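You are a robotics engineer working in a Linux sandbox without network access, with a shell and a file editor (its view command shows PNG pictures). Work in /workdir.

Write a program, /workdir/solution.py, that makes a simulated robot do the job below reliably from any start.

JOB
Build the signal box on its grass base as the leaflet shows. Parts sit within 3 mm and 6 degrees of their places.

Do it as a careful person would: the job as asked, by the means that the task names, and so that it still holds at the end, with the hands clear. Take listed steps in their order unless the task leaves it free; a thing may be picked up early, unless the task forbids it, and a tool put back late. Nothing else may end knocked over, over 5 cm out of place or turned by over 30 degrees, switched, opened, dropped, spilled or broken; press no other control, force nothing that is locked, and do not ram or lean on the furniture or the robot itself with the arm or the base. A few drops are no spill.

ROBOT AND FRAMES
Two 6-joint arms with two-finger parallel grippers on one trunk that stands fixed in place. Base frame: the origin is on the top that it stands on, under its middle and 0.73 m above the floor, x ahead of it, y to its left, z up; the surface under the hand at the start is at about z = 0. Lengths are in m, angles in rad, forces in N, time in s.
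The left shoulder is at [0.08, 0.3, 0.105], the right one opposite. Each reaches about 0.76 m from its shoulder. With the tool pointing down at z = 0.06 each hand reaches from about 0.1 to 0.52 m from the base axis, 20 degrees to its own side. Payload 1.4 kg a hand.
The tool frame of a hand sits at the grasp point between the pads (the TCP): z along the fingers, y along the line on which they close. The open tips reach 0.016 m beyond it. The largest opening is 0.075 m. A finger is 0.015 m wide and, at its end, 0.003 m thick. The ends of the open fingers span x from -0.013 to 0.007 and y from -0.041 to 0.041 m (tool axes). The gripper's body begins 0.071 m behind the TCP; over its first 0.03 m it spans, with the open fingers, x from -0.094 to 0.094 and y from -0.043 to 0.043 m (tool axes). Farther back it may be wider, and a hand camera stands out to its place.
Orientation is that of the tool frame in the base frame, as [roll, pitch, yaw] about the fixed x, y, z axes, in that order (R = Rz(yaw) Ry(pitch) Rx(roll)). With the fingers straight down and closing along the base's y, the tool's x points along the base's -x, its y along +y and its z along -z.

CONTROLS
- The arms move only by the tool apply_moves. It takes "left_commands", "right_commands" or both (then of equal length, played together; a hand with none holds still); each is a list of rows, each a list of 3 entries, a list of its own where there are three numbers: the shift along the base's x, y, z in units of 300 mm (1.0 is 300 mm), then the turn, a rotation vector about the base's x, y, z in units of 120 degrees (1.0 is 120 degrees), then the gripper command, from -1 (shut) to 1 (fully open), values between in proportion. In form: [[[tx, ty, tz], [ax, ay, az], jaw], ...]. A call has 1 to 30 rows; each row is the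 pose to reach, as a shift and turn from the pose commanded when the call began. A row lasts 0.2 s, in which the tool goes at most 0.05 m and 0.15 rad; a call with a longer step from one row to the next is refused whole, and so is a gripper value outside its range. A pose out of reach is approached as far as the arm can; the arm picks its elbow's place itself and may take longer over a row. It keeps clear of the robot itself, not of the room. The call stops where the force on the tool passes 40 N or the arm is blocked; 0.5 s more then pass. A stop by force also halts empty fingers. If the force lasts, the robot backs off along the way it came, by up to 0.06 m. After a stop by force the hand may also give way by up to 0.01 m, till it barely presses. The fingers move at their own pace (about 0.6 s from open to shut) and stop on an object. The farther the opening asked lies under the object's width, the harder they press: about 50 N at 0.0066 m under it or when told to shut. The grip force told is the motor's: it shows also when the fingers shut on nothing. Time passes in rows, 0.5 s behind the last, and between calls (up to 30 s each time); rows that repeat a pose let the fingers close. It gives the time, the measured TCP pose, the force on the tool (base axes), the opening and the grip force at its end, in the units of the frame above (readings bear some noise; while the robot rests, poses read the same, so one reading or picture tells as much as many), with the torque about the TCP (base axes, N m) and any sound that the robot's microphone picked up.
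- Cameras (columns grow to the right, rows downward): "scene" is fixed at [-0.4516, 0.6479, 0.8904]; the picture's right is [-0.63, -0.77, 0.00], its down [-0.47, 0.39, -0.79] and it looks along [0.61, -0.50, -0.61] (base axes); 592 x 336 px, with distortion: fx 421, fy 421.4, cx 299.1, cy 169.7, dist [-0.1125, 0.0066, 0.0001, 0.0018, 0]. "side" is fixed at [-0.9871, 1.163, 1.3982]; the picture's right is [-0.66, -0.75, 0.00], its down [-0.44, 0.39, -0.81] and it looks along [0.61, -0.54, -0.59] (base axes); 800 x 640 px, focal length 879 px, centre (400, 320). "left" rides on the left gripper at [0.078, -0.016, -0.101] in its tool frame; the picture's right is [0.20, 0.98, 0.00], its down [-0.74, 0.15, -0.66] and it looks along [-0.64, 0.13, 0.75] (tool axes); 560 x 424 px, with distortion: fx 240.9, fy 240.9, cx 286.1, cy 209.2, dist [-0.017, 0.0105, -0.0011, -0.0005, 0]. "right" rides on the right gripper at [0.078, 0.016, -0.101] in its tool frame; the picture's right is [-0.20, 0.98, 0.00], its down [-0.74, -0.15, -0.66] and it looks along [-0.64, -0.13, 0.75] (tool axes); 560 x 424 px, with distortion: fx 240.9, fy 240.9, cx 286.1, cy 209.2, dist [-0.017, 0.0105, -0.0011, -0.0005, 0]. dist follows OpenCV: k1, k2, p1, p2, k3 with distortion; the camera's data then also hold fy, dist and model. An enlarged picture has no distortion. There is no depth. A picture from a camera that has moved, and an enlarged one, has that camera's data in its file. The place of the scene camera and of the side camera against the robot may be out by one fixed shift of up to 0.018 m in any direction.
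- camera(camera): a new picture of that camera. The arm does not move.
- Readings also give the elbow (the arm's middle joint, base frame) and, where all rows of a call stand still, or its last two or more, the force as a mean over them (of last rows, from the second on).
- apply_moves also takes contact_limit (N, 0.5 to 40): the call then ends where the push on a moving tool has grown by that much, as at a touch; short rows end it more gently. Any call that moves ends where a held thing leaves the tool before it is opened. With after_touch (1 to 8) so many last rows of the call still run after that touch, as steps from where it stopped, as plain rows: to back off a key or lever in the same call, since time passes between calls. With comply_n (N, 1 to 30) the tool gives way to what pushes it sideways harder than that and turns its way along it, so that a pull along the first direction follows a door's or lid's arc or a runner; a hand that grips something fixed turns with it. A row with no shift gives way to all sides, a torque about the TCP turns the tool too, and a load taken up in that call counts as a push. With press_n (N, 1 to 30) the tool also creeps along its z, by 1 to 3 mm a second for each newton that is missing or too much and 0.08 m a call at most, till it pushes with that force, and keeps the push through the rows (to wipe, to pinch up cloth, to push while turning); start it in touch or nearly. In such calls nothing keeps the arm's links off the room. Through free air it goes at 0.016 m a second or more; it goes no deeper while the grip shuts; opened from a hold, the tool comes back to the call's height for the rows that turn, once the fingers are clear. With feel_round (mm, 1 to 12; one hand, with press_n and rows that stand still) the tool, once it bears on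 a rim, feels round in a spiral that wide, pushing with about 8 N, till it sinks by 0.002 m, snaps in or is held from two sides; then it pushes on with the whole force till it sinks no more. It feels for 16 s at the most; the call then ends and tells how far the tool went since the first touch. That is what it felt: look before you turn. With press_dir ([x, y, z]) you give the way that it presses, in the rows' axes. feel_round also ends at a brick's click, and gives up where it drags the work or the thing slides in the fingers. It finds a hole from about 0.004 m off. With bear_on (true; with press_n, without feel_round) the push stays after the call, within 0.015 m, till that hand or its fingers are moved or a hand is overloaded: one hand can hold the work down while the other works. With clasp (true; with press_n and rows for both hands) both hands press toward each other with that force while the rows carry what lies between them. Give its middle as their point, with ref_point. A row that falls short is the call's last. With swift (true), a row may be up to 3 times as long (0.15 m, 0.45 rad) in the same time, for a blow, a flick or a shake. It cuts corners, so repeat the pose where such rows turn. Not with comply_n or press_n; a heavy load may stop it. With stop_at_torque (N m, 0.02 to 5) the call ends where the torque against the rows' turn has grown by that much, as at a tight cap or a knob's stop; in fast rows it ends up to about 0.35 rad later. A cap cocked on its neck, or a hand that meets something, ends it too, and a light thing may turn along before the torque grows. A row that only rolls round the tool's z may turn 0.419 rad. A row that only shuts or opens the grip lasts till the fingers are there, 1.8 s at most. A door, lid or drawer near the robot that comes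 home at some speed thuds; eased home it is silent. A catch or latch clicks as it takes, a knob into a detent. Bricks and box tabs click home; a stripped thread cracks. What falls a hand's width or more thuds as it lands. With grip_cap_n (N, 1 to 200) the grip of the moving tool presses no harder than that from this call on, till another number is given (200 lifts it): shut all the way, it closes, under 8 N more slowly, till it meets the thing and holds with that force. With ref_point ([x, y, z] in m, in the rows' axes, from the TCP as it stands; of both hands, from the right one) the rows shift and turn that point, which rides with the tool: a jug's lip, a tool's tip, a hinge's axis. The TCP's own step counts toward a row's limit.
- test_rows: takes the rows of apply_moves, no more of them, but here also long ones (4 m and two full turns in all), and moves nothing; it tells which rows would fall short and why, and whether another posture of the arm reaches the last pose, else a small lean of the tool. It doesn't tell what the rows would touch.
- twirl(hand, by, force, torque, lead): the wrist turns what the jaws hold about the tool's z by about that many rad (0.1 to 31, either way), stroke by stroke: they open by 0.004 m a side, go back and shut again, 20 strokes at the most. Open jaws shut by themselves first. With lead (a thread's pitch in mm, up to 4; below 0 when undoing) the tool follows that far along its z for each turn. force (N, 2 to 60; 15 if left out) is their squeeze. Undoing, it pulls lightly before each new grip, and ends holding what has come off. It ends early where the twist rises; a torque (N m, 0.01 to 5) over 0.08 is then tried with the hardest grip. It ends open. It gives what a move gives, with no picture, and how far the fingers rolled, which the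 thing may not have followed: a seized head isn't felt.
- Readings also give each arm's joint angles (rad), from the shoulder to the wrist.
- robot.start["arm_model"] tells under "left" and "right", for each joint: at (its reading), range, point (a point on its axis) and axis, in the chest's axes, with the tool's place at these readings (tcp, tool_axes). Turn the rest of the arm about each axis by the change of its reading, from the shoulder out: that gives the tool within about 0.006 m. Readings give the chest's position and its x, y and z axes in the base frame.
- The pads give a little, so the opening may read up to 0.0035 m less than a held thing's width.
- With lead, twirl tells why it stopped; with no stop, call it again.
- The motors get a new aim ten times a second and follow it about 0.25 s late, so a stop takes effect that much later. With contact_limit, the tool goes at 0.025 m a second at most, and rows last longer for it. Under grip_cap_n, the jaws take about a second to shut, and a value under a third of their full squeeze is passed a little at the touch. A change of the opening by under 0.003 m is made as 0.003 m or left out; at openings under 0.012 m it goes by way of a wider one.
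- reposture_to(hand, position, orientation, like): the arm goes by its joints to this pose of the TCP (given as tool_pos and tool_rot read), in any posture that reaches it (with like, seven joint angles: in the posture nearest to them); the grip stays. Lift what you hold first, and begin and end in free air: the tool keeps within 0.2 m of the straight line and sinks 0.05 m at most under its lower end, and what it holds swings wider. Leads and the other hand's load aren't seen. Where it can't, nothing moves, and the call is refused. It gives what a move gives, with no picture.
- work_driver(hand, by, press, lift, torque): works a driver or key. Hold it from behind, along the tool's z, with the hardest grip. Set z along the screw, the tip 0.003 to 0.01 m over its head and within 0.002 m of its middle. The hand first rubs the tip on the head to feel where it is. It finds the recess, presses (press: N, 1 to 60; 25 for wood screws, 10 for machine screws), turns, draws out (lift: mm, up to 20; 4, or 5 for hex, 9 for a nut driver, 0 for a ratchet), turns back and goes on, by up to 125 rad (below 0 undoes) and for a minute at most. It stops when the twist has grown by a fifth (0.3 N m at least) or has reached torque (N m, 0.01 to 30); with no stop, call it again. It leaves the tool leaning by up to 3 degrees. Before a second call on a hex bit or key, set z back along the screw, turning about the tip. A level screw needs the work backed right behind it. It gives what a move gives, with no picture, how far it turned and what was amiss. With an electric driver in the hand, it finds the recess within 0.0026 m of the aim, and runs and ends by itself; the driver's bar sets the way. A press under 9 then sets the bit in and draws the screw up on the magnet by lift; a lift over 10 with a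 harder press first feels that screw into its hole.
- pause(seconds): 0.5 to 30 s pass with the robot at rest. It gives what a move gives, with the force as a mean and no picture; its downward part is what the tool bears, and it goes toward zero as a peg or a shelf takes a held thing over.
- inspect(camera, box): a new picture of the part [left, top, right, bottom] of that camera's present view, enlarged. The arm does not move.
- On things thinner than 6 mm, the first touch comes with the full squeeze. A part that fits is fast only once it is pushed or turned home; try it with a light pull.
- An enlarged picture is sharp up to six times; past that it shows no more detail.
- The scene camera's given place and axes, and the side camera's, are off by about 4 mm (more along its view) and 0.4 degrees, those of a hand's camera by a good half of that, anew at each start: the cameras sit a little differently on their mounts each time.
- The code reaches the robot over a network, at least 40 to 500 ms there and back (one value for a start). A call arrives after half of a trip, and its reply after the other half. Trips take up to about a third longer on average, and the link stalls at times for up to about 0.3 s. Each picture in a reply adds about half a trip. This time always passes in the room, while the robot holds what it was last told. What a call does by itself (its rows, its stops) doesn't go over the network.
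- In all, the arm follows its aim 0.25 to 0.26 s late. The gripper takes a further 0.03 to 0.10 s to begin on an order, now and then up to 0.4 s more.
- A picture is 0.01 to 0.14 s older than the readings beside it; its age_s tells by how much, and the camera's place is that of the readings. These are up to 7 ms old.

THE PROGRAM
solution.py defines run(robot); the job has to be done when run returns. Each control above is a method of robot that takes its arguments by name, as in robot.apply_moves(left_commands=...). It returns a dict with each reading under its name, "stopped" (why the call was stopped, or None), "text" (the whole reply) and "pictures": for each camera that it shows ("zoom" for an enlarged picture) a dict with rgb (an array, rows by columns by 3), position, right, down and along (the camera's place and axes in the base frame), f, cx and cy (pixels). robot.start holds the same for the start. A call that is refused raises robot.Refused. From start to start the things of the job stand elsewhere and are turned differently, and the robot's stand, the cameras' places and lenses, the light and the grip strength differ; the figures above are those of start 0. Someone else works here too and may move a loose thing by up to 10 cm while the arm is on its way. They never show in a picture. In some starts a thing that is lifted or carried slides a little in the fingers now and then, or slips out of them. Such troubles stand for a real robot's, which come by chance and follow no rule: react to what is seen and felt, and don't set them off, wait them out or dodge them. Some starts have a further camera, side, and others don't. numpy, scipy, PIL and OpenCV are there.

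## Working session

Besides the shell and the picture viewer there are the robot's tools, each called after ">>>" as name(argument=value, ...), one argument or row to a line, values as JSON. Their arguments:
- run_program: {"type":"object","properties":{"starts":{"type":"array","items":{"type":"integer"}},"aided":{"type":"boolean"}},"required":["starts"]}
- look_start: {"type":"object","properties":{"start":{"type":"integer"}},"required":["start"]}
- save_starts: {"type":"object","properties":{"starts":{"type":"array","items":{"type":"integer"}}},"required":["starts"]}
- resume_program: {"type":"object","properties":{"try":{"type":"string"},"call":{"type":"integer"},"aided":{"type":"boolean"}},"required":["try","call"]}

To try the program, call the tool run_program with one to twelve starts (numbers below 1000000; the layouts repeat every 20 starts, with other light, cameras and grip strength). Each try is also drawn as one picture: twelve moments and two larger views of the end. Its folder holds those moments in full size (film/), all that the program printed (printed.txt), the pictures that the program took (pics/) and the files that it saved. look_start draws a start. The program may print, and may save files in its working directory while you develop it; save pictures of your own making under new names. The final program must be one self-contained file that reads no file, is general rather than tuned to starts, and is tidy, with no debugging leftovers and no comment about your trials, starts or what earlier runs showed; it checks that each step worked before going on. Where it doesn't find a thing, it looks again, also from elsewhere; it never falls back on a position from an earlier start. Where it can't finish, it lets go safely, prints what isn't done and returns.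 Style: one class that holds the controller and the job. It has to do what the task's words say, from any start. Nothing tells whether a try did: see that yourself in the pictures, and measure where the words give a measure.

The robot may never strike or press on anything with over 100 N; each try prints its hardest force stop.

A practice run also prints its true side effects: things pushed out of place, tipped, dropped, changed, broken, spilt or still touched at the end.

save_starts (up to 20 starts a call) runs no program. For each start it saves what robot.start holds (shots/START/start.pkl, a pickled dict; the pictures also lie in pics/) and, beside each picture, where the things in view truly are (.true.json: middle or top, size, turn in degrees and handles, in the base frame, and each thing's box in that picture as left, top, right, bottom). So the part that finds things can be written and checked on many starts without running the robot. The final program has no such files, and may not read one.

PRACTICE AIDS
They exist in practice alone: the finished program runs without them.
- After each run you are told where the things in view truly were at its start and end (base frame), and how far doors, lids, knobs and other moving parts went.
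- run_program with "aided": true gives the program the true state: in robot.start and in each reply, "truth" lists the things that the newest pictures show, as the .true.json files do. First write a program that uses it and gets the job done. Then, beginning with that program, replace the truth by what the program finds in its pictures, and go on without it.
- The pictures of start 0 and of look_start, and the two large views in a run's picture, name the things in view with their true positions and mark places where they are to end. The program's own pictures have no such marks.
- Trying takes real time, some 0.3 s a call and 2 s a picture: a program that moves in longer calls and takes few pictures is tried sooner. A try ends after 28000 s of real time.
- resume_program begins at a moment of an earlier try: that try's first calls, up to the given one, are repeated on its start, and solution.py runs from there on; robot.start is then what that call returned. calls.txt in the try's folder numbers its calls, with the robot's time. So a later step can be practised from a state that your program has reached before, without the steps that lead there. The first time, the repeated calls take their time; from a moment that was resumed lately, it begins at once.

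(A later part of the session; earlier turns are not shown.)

```bash
cd /workdir; cat src/a_math.py src/b_col.py src/b_geo.py src/c_parts.py
```

```text
from contextlib import suppress
from functools import lru_cache
from types import SimpleNamespace

import cv2
import numpy as np
from scipy.linalg import block_diag
from scipy.spatial import ConvexHull
from scipy.spatial.transform import Rotation

MM, DEG = 0.001, np.pi / 180
HANDS = ("left", "right")
DOWN = np.diag([-1.0, 1.0, -1.0, 1.0])


# ---------------------------------------------------------------- poses

def pose(shift=(0, 0, 0), turn=(0, 0, 0)):
    """Homogeneous transforms from shifts and rotation vectors; both may be batches."""
    shift, turn = np.broadcast_arrays(np.asarray(shift, float), np.asarray(turn, float))
    T = np.zeros(shift.shape[:-1] + (4, 4))
    T[..., :3, :3] = Rotation.from_rotvec(turn.reshape(-1, 3).copy()).as_matrix().reshape(T.shape[:-2] + (3, 3))
    T[..., :3, 3], T[..., 3, 3] = shift, 1
    return T


def at(x=0, y=0, z=0, yaw=0):
    """A level pose from millimetres and degrees."""
    return pose(np.array([x, y, z]) * MM, (0, 0, yaw * DEG))


def nudge(twist):
    return pose(twist[..., :3], twist[..., 3:])


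def twist_of(T):
    return np.r_[T[:3, 3], Rotation.from_matrix(T[:3, :3]).as_rotvec()]


def inv(T):
    return np.linalg.inv(T)


def carry(T, points):
    return points @ np.swapaxes(T[..., :3, :3], -1, -2) + T[..., None, :3, 3]


def raised(T, height):
    return pose(np.multiply.outer(height, (0, 0, 1))) @ T


def adjoint(T):
    A = np.zeros((6, 6))
    A[:3, :3] = A[3:, 3:] = T[:3, :3]
    A[:3, 3:] = np.cross(T[:3, 3], T[:3, :3], axisb=0, axisc=0)
    return A


def spread(mm, deg):
    """Covariance of a pose from its deviations along and about the three axes."""
    return np.diag(np.r_[np.ones(3) * mm * MM, np.ones(3) * deg * DEG] ** 2)


def about(T, covariance):
    """A covariance given in the frame T, seen from the frame that T is given in."""
    return adjoint(T) @ covariance @ adjoint(T).T


def frame(position, x, y, z):
    u, _, v = np.linalg.svd(np.c_[x, y, z])
    T = pose(position)
    T[:3, :3] = u @ v
    return T


def norm(vectors):
    return np.linalg.norm(vectors, axis=-1)


# ---------------------------------------------------------------- paints

# A colour is (log red/green, log green/blue, mean log level). Each row is one cluster of a paint: its share,
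# its middle, how the first two drift with the level and the second with the first, and the three deviations.
COLOURS = (
    ("wood", 0.20, (0.17, 0.37, 4.60), (-0.16, -0.31, 1.25), (0.131, 0.124, 0.57)),
    ("wood", 0.80, (0.20, 0.37, 4.94), (-0.12, -0.12, 0.76), (0.048, 0.050, 0.26)),
    ("board", 0.06, (0.29, 0.49, 4.33), (-0.16, -0.29, 1.74), (0.084, 0.083, 0.50)),
    ("board", 0.94, (0.15, 0.35, 5.15), (-0.14, -0.18, 0.80), (0.050, 0.053, 0.23)),
    ("grass", 1.00, (-0.21, 0.77, 4.51), (0.07, -0.10, -0.03), (0.049, 0.056, 0.29)),
    ("green", 0.29, (-0.43, 0.83, 2.98), (0.11, 0.17, -0.25), (0.207, 0.118, 0.27)),
    ("green", 0.71, (-0.33, 0.74, 3.77), (0.41, -0.34, 0.04), (0.273, 0.099, 0.49)),
    ("brick", 0.18, (0.86, 0.30, 2.81), (0.80, 0.44, 0.17), (0.239, 0.096, 0.36)),
    ("brick", 0.36, (1.00, 0.60, 3.70), (-0.21, -0.12, 0.16), (0.101, 0.098, 0.35)),
    ("brick", 0.46, (0.53, 0.43, 4.10), (-0.23, -0.13, 0.38), (0.117, 0.087, 0.49)),
    ("red", 0.15, (1.75, 0.31, 3.41), (-0.68, 0.16, 0.05), (0.296, 0.152, 0.37)),
    ("red", 0.85, (0.83, 0.45, 4.57), (-0.28, -0.13, 0.27), (0.072, 0.045, 0.27)),
    ("stone", 0.12, (0.08, 0.19, 4.53), (0.00, -0.04, 0.47), (0.042, 0.048, 0.33)),
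    ("stone", 0.88, (0.03, 0.10, 5.17), (-0.01, -0.05, 0.29), (0.036, 0.038, 0.22)),
    ("cream", 0.38, (0.18, 0.39, 4.65), (-0.02, -0.09, 1.34), (0.078, 0.082, 0.32)),
    ("cream", 0.62, (0.05, 0.15, 5.30), (-0.12, -0.30, 1.19), (0.043, 0.064, 0.25)),
    ("slate", 0.05, (0.16, 0.21, 3.03), (-0.17, -0.10, 1.08), (0.108, 0.109, 0.31)),
    ("slate", 0.95, (-0.04, -0.05, 4.40), (0.00, -0.01, 0.58), (0.041, 0.045, 0.31)),
    ("black", 0.55, (0.26, 0.37, 3.16), (-0.04, 0.19, 0.85), (0.076, 0.112, 0.45)),
    ("black", 0.45, (0.04, 0.09, 3.78), (0.03, 0.06, 1.34), (0.082, 0.088, 0.43)),
    ("earth", 1.00, (0.48, 0.50, 3.03), (0.02, 0.42, 0.43), (0.087, 0.104, 0.37)),
    ("desk", 0.40, (0.72, 0.73, 3.23), (-0.27, 0.35, -0.49), (0.067, 0.119, 0.29)),
    ("desk", 0.60, (0.37, 0.26, 4.53), (-0.07, -0.07, 0.71), (0.055, 0.046, 0.21)),
    ("barrel", 0.32, (0.67, 0.71, 3.24), (-0.13, 0.51, 0.28), (0.074, 0.126, 0.34)),
    ("barrel", 0.68, (0.35, 0.38, 4.59), (-0.15, -0.27, 1.43), (0.067, 0.066, 0.29)),
    ("clay", 1.00, (0.57, 0.75, 4.40), (-0.27, -0.24, 0.72), (0.082, 0.082, 0.50)),
    ("yellow", 1.00, (0.34, 1.80, 4.21), (-0.18, -0.65, 1.99), (0.060, 0.421, 0.36)),
    ("blue", 1.00, (-0.42, -0.61, 3.80), (0.25, 0.30, 0.65), (0.206, 0.084, 0.48)),
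    ("robot", 1.00, (0.19, 0.34, 4.18), (-0.04, -0.01, 1.22), (0.082, 0.084, 0.82)),
)
PAINT = {name: i for i, name in enumerate(dict.fromkeys(row[0] for row in COLOURS))}
GRID_START, GRID_STEP, GRID_SIZE = np.float32([-1.2, -1.2, 2.1]), np.float32([0.03, 0.04, 0.09]), (98, 82, 40)


# ---------------------------------------------------------------- shapes, as unions of convex pieces (mm)

def piece(points, paint, top=None, smooth=False):
    points = np.array(points, float) * MM
    hull = ConvexHull(points)
    first = (hull.equations[:, :3] @ hull.equations[:, :3].T > 1 - 1e-7).argmax(1)
    kept, face = np.unique(first, return_inverse=True)
    edges = [(*sorted(np.delete(corners, k)), face[i], face[j]) for i, corners in enumerate(hull.simplices)
             for k, j in enumerate(hull.neighbors[i]) if j > i and face[i] != face[j]]
    planes = hull.equations[kept]
    paints = np.where(planes[:, 2] > 0.5, PAINT[top or paint], PAINT[paint])
    return SimpleNamespace(points=points, planes=planes, paints=paints, edges=sorted(edges), smooth=smooth,
                           facets=hull.simplices, face=face)


def box(xs, ys, zs, paint, top=None):
    return piece([(x, y, z) for x in xs for y in ys for z in zs], paint, top)


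def lathe(profile, paint, sides=20):
    angles = np.arange(sides) * 2 * np.pi / sides
    return piece([(r * np.cos(a), r * np.sin(a), z) for r, z in profile for a in angles], paint, smooth=True)


def kerb(x, y, half_x, half_y, width, zs, paint):
    return [side for s in (1, -1) for side in (
        box((x - half_x - width, x + half_x + width), (y + s * half_y, y + s * (half_y + width)), zs, paint),
        box((x + s * half_x, x + s * (half_x + width)), (y - half_y, y + half_y), zs, paint))]


def ring(x, y, radii, zs, paint):
    angles = np.linspace(0, 2 * np.pi, 17)
    return [piece([(x + r * np.cos(a), y + r * np.sin(a), z) for r in radii for z in zs for a in angles[i:i + 2]], paint)
            for i in range(16)]


def body(pieces, spacing=4 * MM):
    """Pieces joined for ray casting and distances, with probe points along their edges."""
    most = max(len(p.planes) for p in pieces)
    planes = np.array([np.pad(p.planes, ((0, most - len(p.planes)), (0, 0)), "edge") for p in pieces])
    paints = np.array([np.pad(p.paints, (0, most - len(p.paints)), "edge") for p in pieces])
    bounds = np.array([(p.points.min(0), p.points.max(0)) for p in pieces])
    corners = np.array([[(x, y, z) for x in b[:, 0] for y in b[:, 1] for z in b[:, 2]] for b in bounds])
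    low, high = bounds[:, 0].min(0), bounds[:, 1].max(0)
    box_corners = np.array([(x, y, z) for x in (low[0], high[0]) for y in (low[1], high[1]) for z in (low[2], high[2])])
    probes = np.concatenate([np.linspace(*p.points[[a, b]], 2 + int(norm(p.points[a] - p.points[b]) / spacing))
                             for p in pieces for a, b, _, _ in p.edges])
    return SimpleNamespace(planes=planes, paints=paints, corners=corners, box=box_corners, probes=np.unique(probes.round(5), axis=0),
                           middle=(low + high) / 2, half=(high - low) / 2)


def distance(shape, points):
    """Distance of points from a shape, below zero inside it."""
    planes = shape.planes.astype("f4").transpose(1, 0, 2)
    heights = planes.reshape(-1, 4) @ np.c_[points, np.ones(len(points))].astype("f4").T
    return heights.reshape(planes.shape[:2] + (len(points),)).max(0).min(0)


def nearness(shape, points):
    """Like distance, for points in any layout; far from the shape, its bounding box stands in for it."""
    distances = (np.abs(points - shape.middle) - shape.half).max(-1)
    near = distances < 0.05
    distances[near] = np.maximum(distances[near], distance(shape, points[near]))
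    return distances


def gap(moving, poses, fixed, T):
    """The clearance between a shape at several poses and a fixed one."""
    relative = inv(T) @ poses
    gaps = (np.abs(carry(relative, moving.middle[None])[:, 0] - fixed.middle) - fixed.half
            - np.abs(relative[:, :3, :3]) @ moving.half).max(1)
    near = gaps < 0.04
    if near.any():
        gaps[near] = np.minimum(nearness(fixed, carry(relative[near], moving.probes)).min(1),
                                nearness(moving, carry(inv(relative[near]), fixed.probes)).min(1))
    return gaps


def model(pieces):
    """A body with sample points on its open edges and faces."""
    shape = body(pieces)
    step = np.clip(norm(shape.half) / 50, 1 * MM, 4 * MM)
    rng = np.random.default_rng(0)
    edges, facets = [], []
    for p in pieces:
        for a, b, f, g in p.edges:
            along, sides = p.points[b] - p.points[a], p.planes[[f, g], :3]
            count = round(norm(along) / step)
            edges += [(p.points[a] + along * (i + 0.5) / count, along / norm(along), sides,
                       p.smooth and sides[0] @ sides[1] > 0.8) for i in range(count)]
        facets += [(p.points[corners], p.planes[f, :3], p.paints[f]) for corners, f in zip(p.facets, p.face)]
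    points, directions, sides, smooth = map(np.array, zip(*edges))
    bare = distance(shape, points + 0.05 * MM * sides.sum(1)) > 0.01 * MM
    shape.edge = SimpleNamespace(points=points[bare], directions=directions[bare], sides=sides[bare],
                                 smooth=smooth[bare], step=step, phase=np.cumsum(bare)[bare] * 0.618034 % 1)
    corners, normals, paints = map(np.array, zip(*facets))
    areas = norm(np.cross(corners[:, 1] - corners[:, 0], corners[:, 2] - corners[:, 0])) / 2
    picks = rng.choice(len(areas), 3000, p=areas / areas.sum())
    points = np.einsum("ij,ijk->ik", rng.dirichlet((1, 1, 1), len(picks)), corners[picks])
    bare = distance(shape, points + 0.05 * MM * normals[picks]) > 0.01 * MM
    shape.skin = SimpleNamespace(points=points[bare], normals=normals[picks][bare], paints=paints[picks][bare],
                                 area=areas.sum() / len(picks))
    return shape


def cast(scene, rays):
    """What rays (x/z, y/z) meet in a scene of (shape, pose in the camera): depth, index, paint and normal."""
    depth, index = np.full(len(rays), np.inf), np.full(len(rays), -1)
    paint, normal = np.full(len(rays), PAINT["wood"]), np.zeros((len(rays), 3))
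    directions = np.c_[rays, np.ones(len(rays))]
    for k, (shape, T) in enumerate(scene):
        corners = carry(T, shape.corners)
        if corners[..., 2].max() < 5 * MM:
            continue
        flat = corners[..., :2] / np.maximum(corners[..., 2:], 2 * MM)
        low, high = flat.min(1), flat.max(1)
        near = np.flatnonzero(((rays > low.min(0)) & (rays < high.max(0))).all(1))
        u, v = rays[near, :1], rays[near, 1:]
        ray, part = np.nonzero((u > low[:, 0]) & (u < high[:, 0]) & (v > low[:, 1]) & (v < high[:, 1]))
        if not len(ray):
            continue
        ray, normals = near[ray], shape.planes[..., :3] @ T[:3, :3].T
        slope = np.einsum("ipk,ik->ip", normals[part], directions[ray]) + 1e-12
        reach = (normals @ T[:3, 3] - shape.planes[..., 3])[part] / slope
        entries = np.where(slope < 0, reach, 0)
        entry, face = entries.max(1), entries.argmax(1)
        hits = np.flatnonzero((entry > 3 * MM) & (entry < depth[ray]) & (entry < np.where(slope > 0, reach, np.inf).min(1)))
        hits = hits[np.argsort(-entry[hits])]
        ray, part, face = ray[hits], part[hits], face[hits]
        depth[ray], index[ray], paint[ray], normal[ray] = entry[hits], k, shape.paints[part, face], normals[part, face]
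    return depth, index, paint, normal


# ---------------------------------------------------------------- the kit (mm; origin under the middle of each part)

def both(half):
    return -half, half


def corner_boxes(xs, ys, zs, paint, top=None):
    return [box(a * np.array(xs), b * np.array(ys), zs, paint, top) for a in (1, -1) for b in (1, -1)]


def pinch(middle, axis, width, cost=0.0):
    """Two faces that the pads can take, around a point of the part."""
    return SimpleNamespace(middle=np.array(middle) * MM, axis=np.array(axis, float), width=width * MM, cost=cost)


def pinches_round(heights, width, count, cost=0.0):
    return [pinch((0, 0, z), (np.cos(a), np.sin(a), 0), width, cost) for z in heights for a in np.arange(count) * np.pi / count]


def part(pieces, solid=None, pinches=(), place=None, entry=0, turns=1, reversible=False, lies=(), on="base"):
    """A part's looks and, where simpler, its solid; its place on the part that bears it and the height above that at
    which it enters; in how many turns about its upright it is the same, and whether upside down; the sides it can fall on."""
    thing = model(pieces)
    thing.solid, thing.pinches, thing.place, thing.entry = body(solid or pieces), pinches, place, entry * MM
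    thing.round, thing.on = turns > 4, on
    thing.rests = pose(turn=np.array([(0, 0, 0), *lies]) * DEG)
    thing.half_turns = pose(thing.middle) @ pose(turn=np.pi * np.eye(3)) @ pose(-thing.middle)
    thing.twins = pose(turn=np.outer(np.arange(turns), (0, 0, 2 * np.pi / turns)))
    if reversible:
        thing.twins = np.r_[thing.twins, thing.twins @ thing.half_turns[0]]
    return thing


def wall(half, place, openings=()):
    slab = [box(both(half), both(2.5), (0, 54), "brick", "red")]
    trim = [decal for x, w, z0, z1, paint in openings for decal in (
        box((x - w, x + w), both(2.6), (z0, z1), "cream"),
        box((x - w + 1.5, x + w - 1.5), both(2.7), (z0 + 1.5 * (z0 > 0), z1 - 3.4), paint))]
    faces = [pinch((x, 0, z), (0, 1, 0), 5, abs(x) / 20) for x in (-12, 0, 12) for z in (36, 44)]
    edges = [pinch((x, y, 27), (0, 0, 1), 54) for x in both(min(half - 10, 24)) for y in both(1)]
    ends = [pinch((0, y, 27), (1, 0, 0), 55) for y in both(1) if half < 30]
    return part(slab + trim, slab, faces + edges + ends, place, entry=54, turns=2, reversible=not openings, lies=[(90, 0, 0)])


def make_kit():
    X, Y, Z = np.eye(3)
    sides = [(90, 0, 0), (-90, 0, 0)]
    kit = {}

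    slab = [box(both(102), both(66), (0, 16.2), "earth", "grass")]
    posts = [p for xs, ys, z in (((52.5, 62.4), (28.4, 38.3), 70), ((48.5, 52.5), (24.4, 28.4), 69.2),
                                 ((58.4, 62.4), (24.4, 28.4), 69.2), ((48.5, 52.5), (34.3, 38.3), 69.2))
             for p in corner_boxes(xs, ys, (16, z), "brick", "red")]
    kit["base"] = part(slab + posts + [box(both(62.4), both(38.3), (15, 16.3), "stone")]
                       + kerb(79.7, -9, 11.7, 43.8, 4, (16, 19.8), "stone") + ring(-82.6, -22.2, (10.8, 13.7), (16, 21), "stone"),
                       slab + corner_boxes((48.5, 62.4), (24.4, 38.3), (16, 70), "brick")
                       + [box((64, 95.5), (-57, 39), (16, 20), "stone"), box((-96, -69), (-36, -8.5), (16, 21), "stone")])

    barrel = [lathe([(8.2, 0), (9.7, 1.5), (9.7, 26)], "barrel")]
    kit["butt"] = part(barrel + [lathe([(9.9, z), (9.9, z + 2)], "black") for z in (5, 19)], barrel,
                       pinches_round((13, 17), 19.4, 12) + [pinch((0, 0, 13), Z, 26, 1)], at(-82.6, -22.2, 16), entry=5, turns=24, lies=sides[:1])

    parapet = [piece([(x, y, z) for x in (6, 11) for y, z in ((-43, 0), (43, 0), (43, 78), (15, 78), (-43, 21))], "brick", "stone")]
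    steps = [box((-11, 6), (-43 + 6.4 * i, -43 + 6.4 * (i + 1) if i < 9 else 43), (0, 6.2 * (i + 1)), "brick", "stone") for i in range(10)]
    flight = [piece([(x, y, z) for x in (-11, 6) for y, z in ((-43, 0), (43, 0), (43, 62), (14.6, 62), (-43, 6.2))], "brick")]
    kit["stairs"] = part(parapet + steps, parapet + flight,
                         [pinch((0, y, z), X, 22) for y, z in ((8, 38), (16, 46), (24, 46))] + [pinch((8.5, y, 70), X, 5, 1) for y in (20, 28)],
                         at(79.7, -9, 16), entry=5, lies=[(0, 90, 0), (0, -90, 0), (-90, 0, 0)])

    kit["short wall"] = wall(27.5, at(55.45, 0, 16, 90))
    kit["long wall"] = wall(51.5, at(0, 31.35, 16))
    kit["door wall"] = wall(27.5, at(-55.45, 0, 16, 90), [(0, 10.6, 0, 41.4, "green")])
    kit["window wall"] = wall(51.5, at(0, -31.35, 16), [(x, 8.6, 16.3, 41.3, "black") for x in (-28, 0, 28)])

    deck = [box(both(47), both(23), (0, 5), "board"), box(both(62), both(38), (5, 9), "board"),
            box(both(56), both(33), (9, 13), "board"), box((-19, 11), (8, 22), (13, 33), "desk")]
    kit["floor"] = part(deck + kerb(-8, -17, 28.4, 7.4, 3.2, (13, 16), "slate") + ring(36, 14.1, (8.6, 11.6), (13, 16.7), "slate"),
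                        deck + [box((-40, 24), (-28, -6), (12, 16), "slate"), box((24.5, 47.5), (2.5, 25.5), (12, 17), "slate")],
                        [pinch((-4, 15, 26), Y, 14), pinch((-4, 15, 26), X, 30, 0.5)], at(0, 0, 65), entry=5)

    kit["stove"] = part([lathe([(7.5, 0), (7.5, 18.2), (5.6, 21.8)], "black"), lathe([(2.4, 21.8), (2.4, 33)], "black", 12)], None,
                        pinches_round((12,), 15, 12) + pinches_round((27,), 4.8, 12, 6), at(36, 14.1, 13), entry=4, turns=24, lies=sides[:1], on="floor")

    frame_ = [box(both(28), both(7), (0, 11), "black")]
    levers = [box((8 * i - 25.5, 8 * i - 22.5), both(1.5), (11, 23.7), paint)
              for i, paint in enumerate(("yellow", "red", "blue", "cream", "blue", "red", "yellow"))]
    kit["levers"] = part(frame_ + levers, frame_ + [box(both(25.5), both(1.5), (11, 30), "black")],
                         [pinch((0, 0, 9), Y, 14)], at(-8, -17, 13), entry=4, turns=2, lies=sides[:1], on="floor")

    bars = [box((x - 1, x + 1), (s * 36.2, s * 37.8), (15, 39), "green") for x in np.arange(-2, 3) * 19.4 for s in (1, -1)]
    kit["cabin"] = part(kerb(0, 0, 58, 34, 4, (0, 15), "cream") + kerb(0, 0, 58, 34, 4, (39, 44), "cream") + bars
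                        + corner_boxes((57.9, 62.2), (33.9, 38.2), (0, 44.1), "green") + corner_boxes((60.2, 61.8), (10, 12), (15, 39), "green")
                        + [box((61, 62.3), (13, 33.4), (2, 39), "green")], kerb(0, 0, 58, 34, 4, (0, 44), "cream"),
                        [pinch((x, s * 36, 38), Y, 4, abs(x) / 20) for s in (1, -1) for x in (-15, 0, 15)]
                        + [pinch((s * 60, 0, 38), X, 4, 1.5) for s in (1, -1)], at(0, 0, 9), entry=4, lies=sides, on="floor")

    hip = piece([(x, y, z) for a, b, z in ((68, 44, 8.2), (46, 10.2, 27)) for x in both(a) for y in both(b)], "slate")
    kit["roof"] = part([box(both(57), both(33), (0, 5), "cream"), box(both(68), both(44), (5, 8.2), "cream"), hip,
                        box(both(18), both(7), (26, 39.4), "cream")] + kerb(36, 0, 7.5, 7.5, 3.2, (26, 32), "slate"), None,
                       [pinch((0, 0, 34), Y, 14)], at(0, 0, 39), entry=5, on="cabin")

    kit["chimney"] = part([box(both(7), both(7), (0, 28.5), "brick", "red"), lathe([(4.4, 28.5), (3.8, 38)], "clay", 12)], None,
                          pinches_round((15, 21), 14, 2) + pinches_round((33,), 8.3, 4, 2), at(36, 0, 26), entry=6, turns=4, lies=sides[:1], on="roof")
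    return kit


def panel(pieces, sides):
    """A pale thing that is found by the contrast along some of its sides, each given by its ends and the way inward."""
    thing = part(pieces)
    thing.rim = np.concatenate([np.linspace(a, b, 20) for a, b, _ in sides]) * MM
    thing.inward = np.repeat([inward for _, _, inward in sides], 20, 0)
    return thing


def make_furniture():
    board = panel([box(both(155), both(125), (0, 8), "board"), box((148, 155), both(125), (8, 26), "wood", "board")],
                  [((-155, -120, 8), (-155, 120, 8), (1, 0, 0))] + [((-150, 125 * s, 8), (130, 125 * s, 8), (0, -s, 0)) for s in both(1)])
    leaflet = panel([piece([(x, y, z) for x, z in ((0, 0), (135, 265), (193, 0)) for y in both(210)], "stone")],
                    [((0, 0, 0), (0, 205 * s, 0), (0.45, 0, 0.89)) for s in both(1)]
                    + [((3, 210 * s, 6), (70, 210 * s, 137), (0, -s, 0)) for s in both(1)])
    plates = [box((24, 96), (y - 100, y + 100), (0, 4), "robot") for y in both(300)]
    columns = [[(60 + 40 * np.cos(a), y + 40 * np.sin(a), z) for z in (60, 0, 145) for a in np.arange(8) * np.pi / 4] for y in both(300)]
    shunned = [piece([*plate.points / MM, *column[:8]], "robot") for plate, column in zip(plates, columns)]
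    columns = [piece(column, "robot") for column in columns]
    return {"wall board": board, "roof board": board, "leaflet": leaflet, "feet": part(plates + columns, shunned + columns)}
```

```bash
cd /workdir; cat src/d_vis.py
```

```text
# ---------------------------------------------------------------- pictures

FRONT = 0.56                  # how far ahead things are looked for


def paint_table():
    """For each cell of the colour grid, how strongly it speaks for each paint (clipped log odds)."""
    cells = np.stack(np.indices(GRID_SIZE), -1).reshape(-1, 3).astype("f4") * GRID_STEP + GRID_START
    density = np.zeros((len(cells), len(PAINT)), "f4")
    for paint, share, (red, green, light), (red_slope, green_slope, coupling), deviations in COLOURS:
        d_light = cells[:, 2] - light
        d_red = cells[:, 0] - red - red_slope * d_light
        d_green = cells[:, 1] - green - green_slope * d_light - coupling * d_red
        square = ((np.c_[d_red, d_green, d_light] / deviations) ** 2).sum(1)
        density[:, PAINT[paint]] += share * (1 + square / 8) ** -5.5 / np.prod(deviations)
    usual = 0.3 * density[:, PAINT["wood"]] + 0.7 * density.mean(1) + 0.02
    return np.log(np.minimum(0.08 + density / usual[:, None], 5))


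def prepare(picture):
    """A picture without distortion, with its pixels sorted into the colour grid."""
    rgb, f = picture["rgb"], picture["f"]
    centre = np.array([picture["cx"], picture["cy"]]) - 0.5
    if picture.get("dist") is not None:
        lens, ideal = (np.array([[f, 0, centre[0]], [0, fy, centre[1]], [0, 0, 1]]) for fy in (picture.get("fy", f), f))
        maps = cv2.initUndistortRectifyMap(lens, np.array(picture["dist"], float), None, ideal, rgb.shape[1::-1], cv2.CV_32FC1)
        rgb = cv2.remap(rgb, *maps, cv2.INTER_CUBIC, borderMode=cv2.BORDER_REPLICATE)
    image = cv2.GaussianBlur(rgb.astype("f4"), (0, 0), 0.6)
    r, g, b = np.log(image + 8).transpose(2, 0, 1)
    cell = np.rint((np.dstack([r - g, g - b, (r + g + b) / 3]) - GRID_START) / GRID_STEP).astype(int)
    return SimpleNamespace(image=image, f=f, centre=centre, size=np.array(rgb.shape[1::-1]),
                           cells=np.ravel_multi_index(tuple(cell.transpose(2, 0, 1)), GRID_SIZE, "clip").astype("i4"),
                           told=frame(picture["position"], picture["right"], picture["down"], picture["along"]))


def pixels(view, points):
    return points[..., :2] / np.maximum(points[..., 2:], MM) * view.f + view.centre


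def within(view, px, border=0):
    return (px[..., 0] > border) & (px[..., 1] > border) & (px[..., 0] < view.size[0] - 1 - border) & (px[..., 1] < view.size[1] - 1 - border)


def pixel_index(view, px):
    column, row = (np.clip(px[..., i] + 0.5, 0, view.size[i] - 1).astype("i4") for i in (0, 1))
    return row * view.size[0] + column


def odds(view, px, paints):
    return view.table.ravel()[view.cells.ravel()[pixel_index(view, px)] * len(PAINT) + paints]


def flow(view, T, points):
    """How the pixels of a thing's points move with its twist: one 2 x 6 matrix a point."""
    seen = carry(T, points)
    depth = np.maximum(seen[:, 2], 10 * MM)[:, None, None]
    shift = (T[:2, :3] - seen[:, :2, None] / depth * T[2, :3]) * view.f / depth
    return np.concatenate([shift, np.cross(points[:, None], shift)], 2)


def outline(view, scene, taps, most):
    """Visible edge points of the scene's first thing, with the paints due at pixel offsets across each edge."""
    shape, T = scene[0]
    edge = shape.edge
    seen, turned = carry(T, edge.points), edge.directions @ T[:3, :3].T
    facing = np.einsum("ijk,ik->ij", edge.sides @ T[:3, :3].T, seen) < 0
    depth, px = np.maximum(seen[:, 2:], MM), pixels(view, seen)
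    along = turned[:, :2] - seen[:, :2] / depth * turned[:, 2:]
    length = norm(along) * edge.step * view.f / depth[:, 0]
    shown = np.where(edge.smooth, facing[:, 0] != facing[:, 1], facing.any(1)) & (seen[:, 2] > 0.02) & within(view, px, 5)
    shown &= ~view.arms[pixel_index(view, px)]
    i = np.flatnonzero(shown & (norm(along) > 0.15) & (edge.phase < length / max(2.5, length[shown].sum() / most)))
    i = i[cast(scene, (px[i] - view.centre) / view.f)[0] > seen[i, 2] - 0.4 * MM]
    along = along[i] / norm(along[i])[:, None]
    across = np.c_[-along[:, 1], along[:, 0]]
    offsets = np.r_[-np.array(taps[::-1]), taps]
    spots = px[i, None] + across[:, None] * offsets[:, None]
    depth, index, paint, normal = (a.reshape((len(i), len(offsets)) + a.shape[1:])
                                   for a in cast(scene, (spots.reshape(-1, 2) - view.centre) / view.f))
    a, b = len(taps) - 1, len(taps)
    contrast = paint[:, a] != paint[:, b]
    broken = ((normal[:, a] * normal[:, b]).sum(1) < 0.8) | (np.abs(np.minimum(depth[:, a], 9) - np.minimum(depth[:, b], 9)) > 3 * MM)
    good = (contrast | broken) & ((index[:, a] == 0) | (index[:, b] == 0)) & (paint != PAINT["robot"]).all(1)
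    return SimpleNamespace(points=edge.points[i][good], px=px[i][good], along=along[good], across=across[good],
                           spots=spots[good], paints=paint[good], contrast=contrast[good])


def coarse_step(view, scene, offset, prior, reach, rng):
    """The twist that lays the thing's paints best on the picture, by a random search that narrows."""
    edge = outline(view, scene, [1.3, max(3, reach / 5), max(5, reach / 2)], 350)
    if len(edge.px) < 8:
        return np.zeros(6)
    J = flow(view, scene[0][1], edge.points)
    stiffness = inv(prior)
    scatter = np.linalg.cholesky(inv(stiffness + np.einsum("iak,ial->kl", J, J) / len(J) / (reach / 2) ** 2))
    taps = rng.permutation(edge.paints.size)[:420]
    spots, paints = edge.spots.reshape(-1, 2)[taps].astype("f4"), edge.paints.ravel()[taps].astype("i4")
    J = J[taps // 6].reshape(-1, 6).astype("f4")
    best = np.zeros((1, 6))
    for scale, count in ((1, 700), (0.4, 250), (0.2, 250), (0.1, 200)):
        twists = np.r_[best, best[rng.integers(len(best), size=count)] + scale * rng.normal(size=(count, 6)) @ scatter.T]
        moved = spots + (twists.astype("f4") @ J.T).reshape(len(twists), -1, 2)
        score = 150 * odds(view, moved, paints).mean(1) - 0.5 * (((twists + offset) @ stiffness) * (twists + offset)).sum(1)
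        best = twists[np.argsort(-score)[:8]]
    return best[0]


def fine_step(view, scene, offset, prior, reach):
    """One robust least-squares step onto the picture's edges, with its information and the share that fits."""
    edge = outline(view, scene, [1.3, 3], 1100)
    if len(edge.px) < 8:
        return None
    steps = np.arange(-reach - 1.5, reach + 1.6, 0.5)
    lines = edge.px[:, None] + edge.across[:, None] * steps[:, None]
    profile = sum(cv2.remap(view.image, (lines + edge.along[:, None] * s).astype("f4"), None, cv2.INTER_LINEAR,
                            borderMode=cv2.BORDER_REPLICATE) for s in (-1.5, 0, 1.5)) / 3
    slope, steps = norm(profile[:, 4:] - profile[:, :-4]), steps[3:-3]
    before, peak, after = slope[:, :-2], slope[:, 1:-1], slope[:, 2:]
    spots = edge.spots[:, None] + (edge.across[:, None] * steps[:, None])[:, :, None]
    due, swapped = (odds(view, spots, paints[:, None]).mean(2) for paints in (edge.paints, edge.paints[:, ::-1]))
    merit = (peak >= np.maximum(before, after)) * peak / (peak + 30) / (1 + np.exp(-2 * due)) / (1 + np.exp(2 * (swapped - due)))
    pick = np.arange(len(merit)), (merit * np.exp(-(steps / reach) ** 2)).argmax(1)
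    bend = np.minimum(before[pick] - 2 * peak[pick] + after[pick], -1e-6)
    miss = steps[pick[1]] + np.clip(0.25 * (before[pick] - after[pick]) / bend, -0.25, 0.25)
    J = np.einsum("ia,iak->ik", edge.across, flow(view, scene[0][1], edge.points))
    stiffness, twist = inv(prior), np.zeros(6)
    for width in np.geomspace(reach, max(1, reach / 3), 6):
        weight = merit[pick] / (1 + ((miss - J @ twist) / width) ** 2) ** 2
        information, pull = J.T @ (weight[:, None] * J), J.T @ (weight * miss)
        twist = np.linalg.solve(information + stiffness, pull - stiffness @ offset)
    fits = (np.abs(miss - J @ twist) < 1.3) & (merit[pick] > 0.15)
    return SimpleNamespace(twist=twist, information=information, edge=edge, fits=fits,
                           quality=(fits & edge.contrast).sum() / (edge.contrast.sum() + 4))


def align(view, scene, prior, rng):
    """Fits the scene's first thing to the picture, starting at its pose there, which has the given covariance."""
    shape, start = scene[0]
    J = flow(view, start, shape.box)
    reach = min(2.5 * np.sqrt(np.median(np.einsum("iak,kl,ial->i", J, prior, J))), 200)
    T, fit = start, None
    while reach > 4:
        T = T @ nudge(coarse_step(view, [(shape, T)] + scene[1:], twist_of(inv(start) @ T), prior, reach, rng))
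        reach /= 2.5
    for reach in (4, 3, 2):
        fit = fine_step(view, [(shape, T)] + scene[1:], twist_of(inv(start) @ T), prior, reach)
        if fit is None:
            return None
        T = fit.pose = T @ nudge(fit.twist)
    return fit


def coarse_rays(view):
    """The rays of every third pixel, and a function that spreads what they meet over all pixels."""
    grid = np.stack(np.meshgrid(*(np.arange(1, size, 3) for size in view.size)), -1)

    def mask(hits, rim=0):
        hits = cv2.dilate(hits.reshape(grid.shape[:2]).astype("f4"), np.ones((2 * rim + 1, 2 * rim + 1)))
        return cv2.resize(hits, view.size.tolist()).ravel() > 0.1

    return (grid.reshape(-1, 2) - view.centre) / view.f, mask


def blocked(middles, radii, rays):
    """Which rays meet one of some balls in front of the camera."""
    along = np.c_[rays, np.ones(len(rays))] @ middles.T / np.sqrt(1 + (rays ** 2).sum(1, keepdims=True))
    return ((along > 0) & ((middles ** 2).sum(1) - along ** 2 < radii ** 2)).any(1)


def account(view, hiding, bearing, sides):
    """Notes which pixels are free to show something new, being on the bench and not of a thing that hides it,
    and how well the bare wood, or a thing that may bear it, accounts for their colours."""
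    rays, mask = coarse_rays(view)
    _, index, paints, _ = cast(hiding + bearing, rays)
    world = np.c_[rays, np.ones(len(rays))] @ view.camera[:3, :3].T
    x, y, _ = (view.camera[:3, 3] + world * (view.camera[2, 3] / np.maximum(-world[:, 2:], 1e-3))).T
    borne, off = index >= len(hiding), (x > FRONT + 0.02) | (x < 0) | (y < sides[0]) | (y > sides[1])
    view.clear = ~(view.arms | mask((index >= 0) & ~borne))
    view.free = view.clear & ~mask(off & ~borne)
    cells = view.cells.ravel()
    view.usual = np.maximum(view.table[cells[:, None], [PAINT["wood"], PAINT["board"]]].max(1), -1)
    for paint in np.unique(paints[borne]):
        near = mask(borne & (paints == paint), 1)
        view.usual[near] = np.maximum(view.usual[near], view.table[cells[near], paint])


def support(view, px, paints):
    """Which pixels are free, and how much more they speak for these paints than for what is usual there."""
    index = pixel_index(view, px)
    votes = view.table.ravel()[view.cells.ravel()[index] * len(PAINT) + paints] - view.usual[index]
    return view.free[index] & within(view, px), np.maximum(votes, -0.8)


def level_poses(spots):
    """Poses from rows of x, y, z and yaw."""
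    return pose(spots[..., :3], spots[..., 3:4] * (0, 0, 1))


def guesses(thing, rest, views, rng, highest, lean):
    """Poses at which a thing agrees best with the views' colours, the best first. It rests on a given side,
    up to some height above the table, and leans by about so much."""
    normals, paints = thing.skin.normals @ rest[:3, :3].T, thing.skin.paints
    weights = ((normals[:, 2] > -0.5 - lean) & (paints != PAINT["board"])) / np.sqrt(np.bincount(paints)[paints])
    used = rng.choice(len(paints), 120, p=weights / weights.sum())
    rest = pose(-np.r_[carry(rest, thing.skin.points[used]).mean(0)[:2], carry(rest, thing.solid.probes)[:, 2].min()]) @ rest
    points, normals, paints = carry(rest, thing.skin.points[used]).astype("f4"), normals[used].astype("f4"), paints[used]

    def placed(spots):
        return level_poses(spots) @ pose(turn=spots[:, [4, 5, 5]] * (1, 1, 0))

    def score(spots):
        total, poses = 0, placed(spots)
        for view in views:
            T = (inv(view.camera) @ poses).astype("f4")
            seen = carry(T, points)
            facing = -np.einsum("nik,nik->ni", normals @ T[:, :3, :3].transpose(0, 2, 1), seen)
            free, votes = support(view, pixels(view, seen), paints)
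            weights = free * np.maximum(facing, 0) / np.einsum("nik,nik->ni", seen, seen)
            total += weights.sum(1) * np.log1p((weights * votes).sum(1) / (weights.sum(1) + 1e-6))
        corners = carry(poses @ rest, thing.box)
        return total - 1e6 * (np.maximum(corners[..., 0].max(1) - FRONT, 0) + np.maximum(-corners[..., 2].min(1) - 0.006, 0))

    seeds = []
    for view in views:
        px, sample = rng.uniform(0, view.size, (40000, 2)), rng.integers(len(used), size=40000)
        hot = np.multiply(*support(view, px, paints[sample])) > 1.5
        rays = np.c_[(px[hot] - view.centre) / view.f, np.ones(hot.sum())] @ view.camera[:3, :3].T
        spots = np.c_[np.zeros((len(rays), 2)), highest * rng.random(len(rays)) ** 3, rng.uniform(-np.pi, np.pi, len(rays)),
                      lean * rng.normal(size=(len(rays), 2))]
        local = carry(placed(spots), points[sample[hot], None])[:, 0]
        hits = view.camera[:3, 3] + rays * ((local[:, 2] - view.camera[2, 3]) / np.minimum(rays[:, 2], -1e-3))[:, None]
        seeds.append(np.c_[(hits - local)[:, :2], spots[:, 2:]])
    seeds = rng.permutation(np.concatenate(seeds))[:4000]
    if not len(seeds):
        return []
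    size = norm(thing.half)
    spots = seeds[distinct(placed(seeds) @ rest, score(seeds), thing, 0.6 * size)]
    for step in np.geomspace(0.25 * size + 2 * MM, MM, 16 if lean else 8):
        turn = 1.5 * step / size
        steps = rng.normal(size=(len(spots), 28, 6)) * (step, step, min(step, highest / 6), turn, turn * bool(lean), turn * bool(lean))
        steps[:, :4] = np.outer(np.arange(4), (0, 0, 0, np.pi / 2, 0, 0))
        steps[:, 4:10, :2] = np.c_[np.cos(spots[:, 3]), np.sin(spots[:, 3])][:, None] * rng.normal(size=(len(spots), 6, 1)) * size / 2
        tried = spots[:, None] + steps
        tried[..., 2] = tried[..., 2].clip(0, highest)
        scores = score(tried.reshape(-1, 6)).reshape(len(spots), -1)
        spots = tried[np.arange(len(spots)), scores.argmax(1)]
    poses = placed(spots) @ rest
    return list(poses[distinct(poses, scores.max(1), thing, 0.3 * size)])


def panel_near(thing, middle, views, rng):
    """The pose near a point at which a panel's rim has the most contrast."""
    spots = np.array([[*middle[:2], 0, 0]])
    for step, count in zip(np.geomspace(0.05, 0.002, 7), (3000, 600, 400, 300, 300, 200, 200)):
        spots = spots[rng.integers(len(spots), size=count)] + rng.normal(size=(count, 4)) * (step, step, 0, 2 * step)
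        points, total = thing.rim + np.array([1, -1])[:, None, None, None] * thing.inward * (step / 3 + MM), 0
        for view in views:
            px = pixels(view, carry(inv(view.camera) @ level_poses(spots), points))
            index = pixel_index(view, px)
            light, clear = np.log(view.image[..., 2].ravel()[index] + 8), (view.clear[index] & within(view, px)).all(0)
            total += (np.clip(light[0] - light[1], -0.4, 0.4) * clear).sum(1)
        spots = spots[np.argsort(-total)[:10]]
    return level_poses(spots[0])


def distinct(poses, scores, thing, apart):
    """The indices of the best poses, leaving out each that lies near a better one."""
    corners, left, kept = carry(poses, thing.box), np.argsort(-scores), []
    while len(left) and len(kept) < 20:
        kept.append(left[0])
        alike = carry(poses[left[0]] @ thing.twins, thing.box)
        left = left[norm(corners[left, None] - alike).mean(2).min(1) > apart]
    return kept
```

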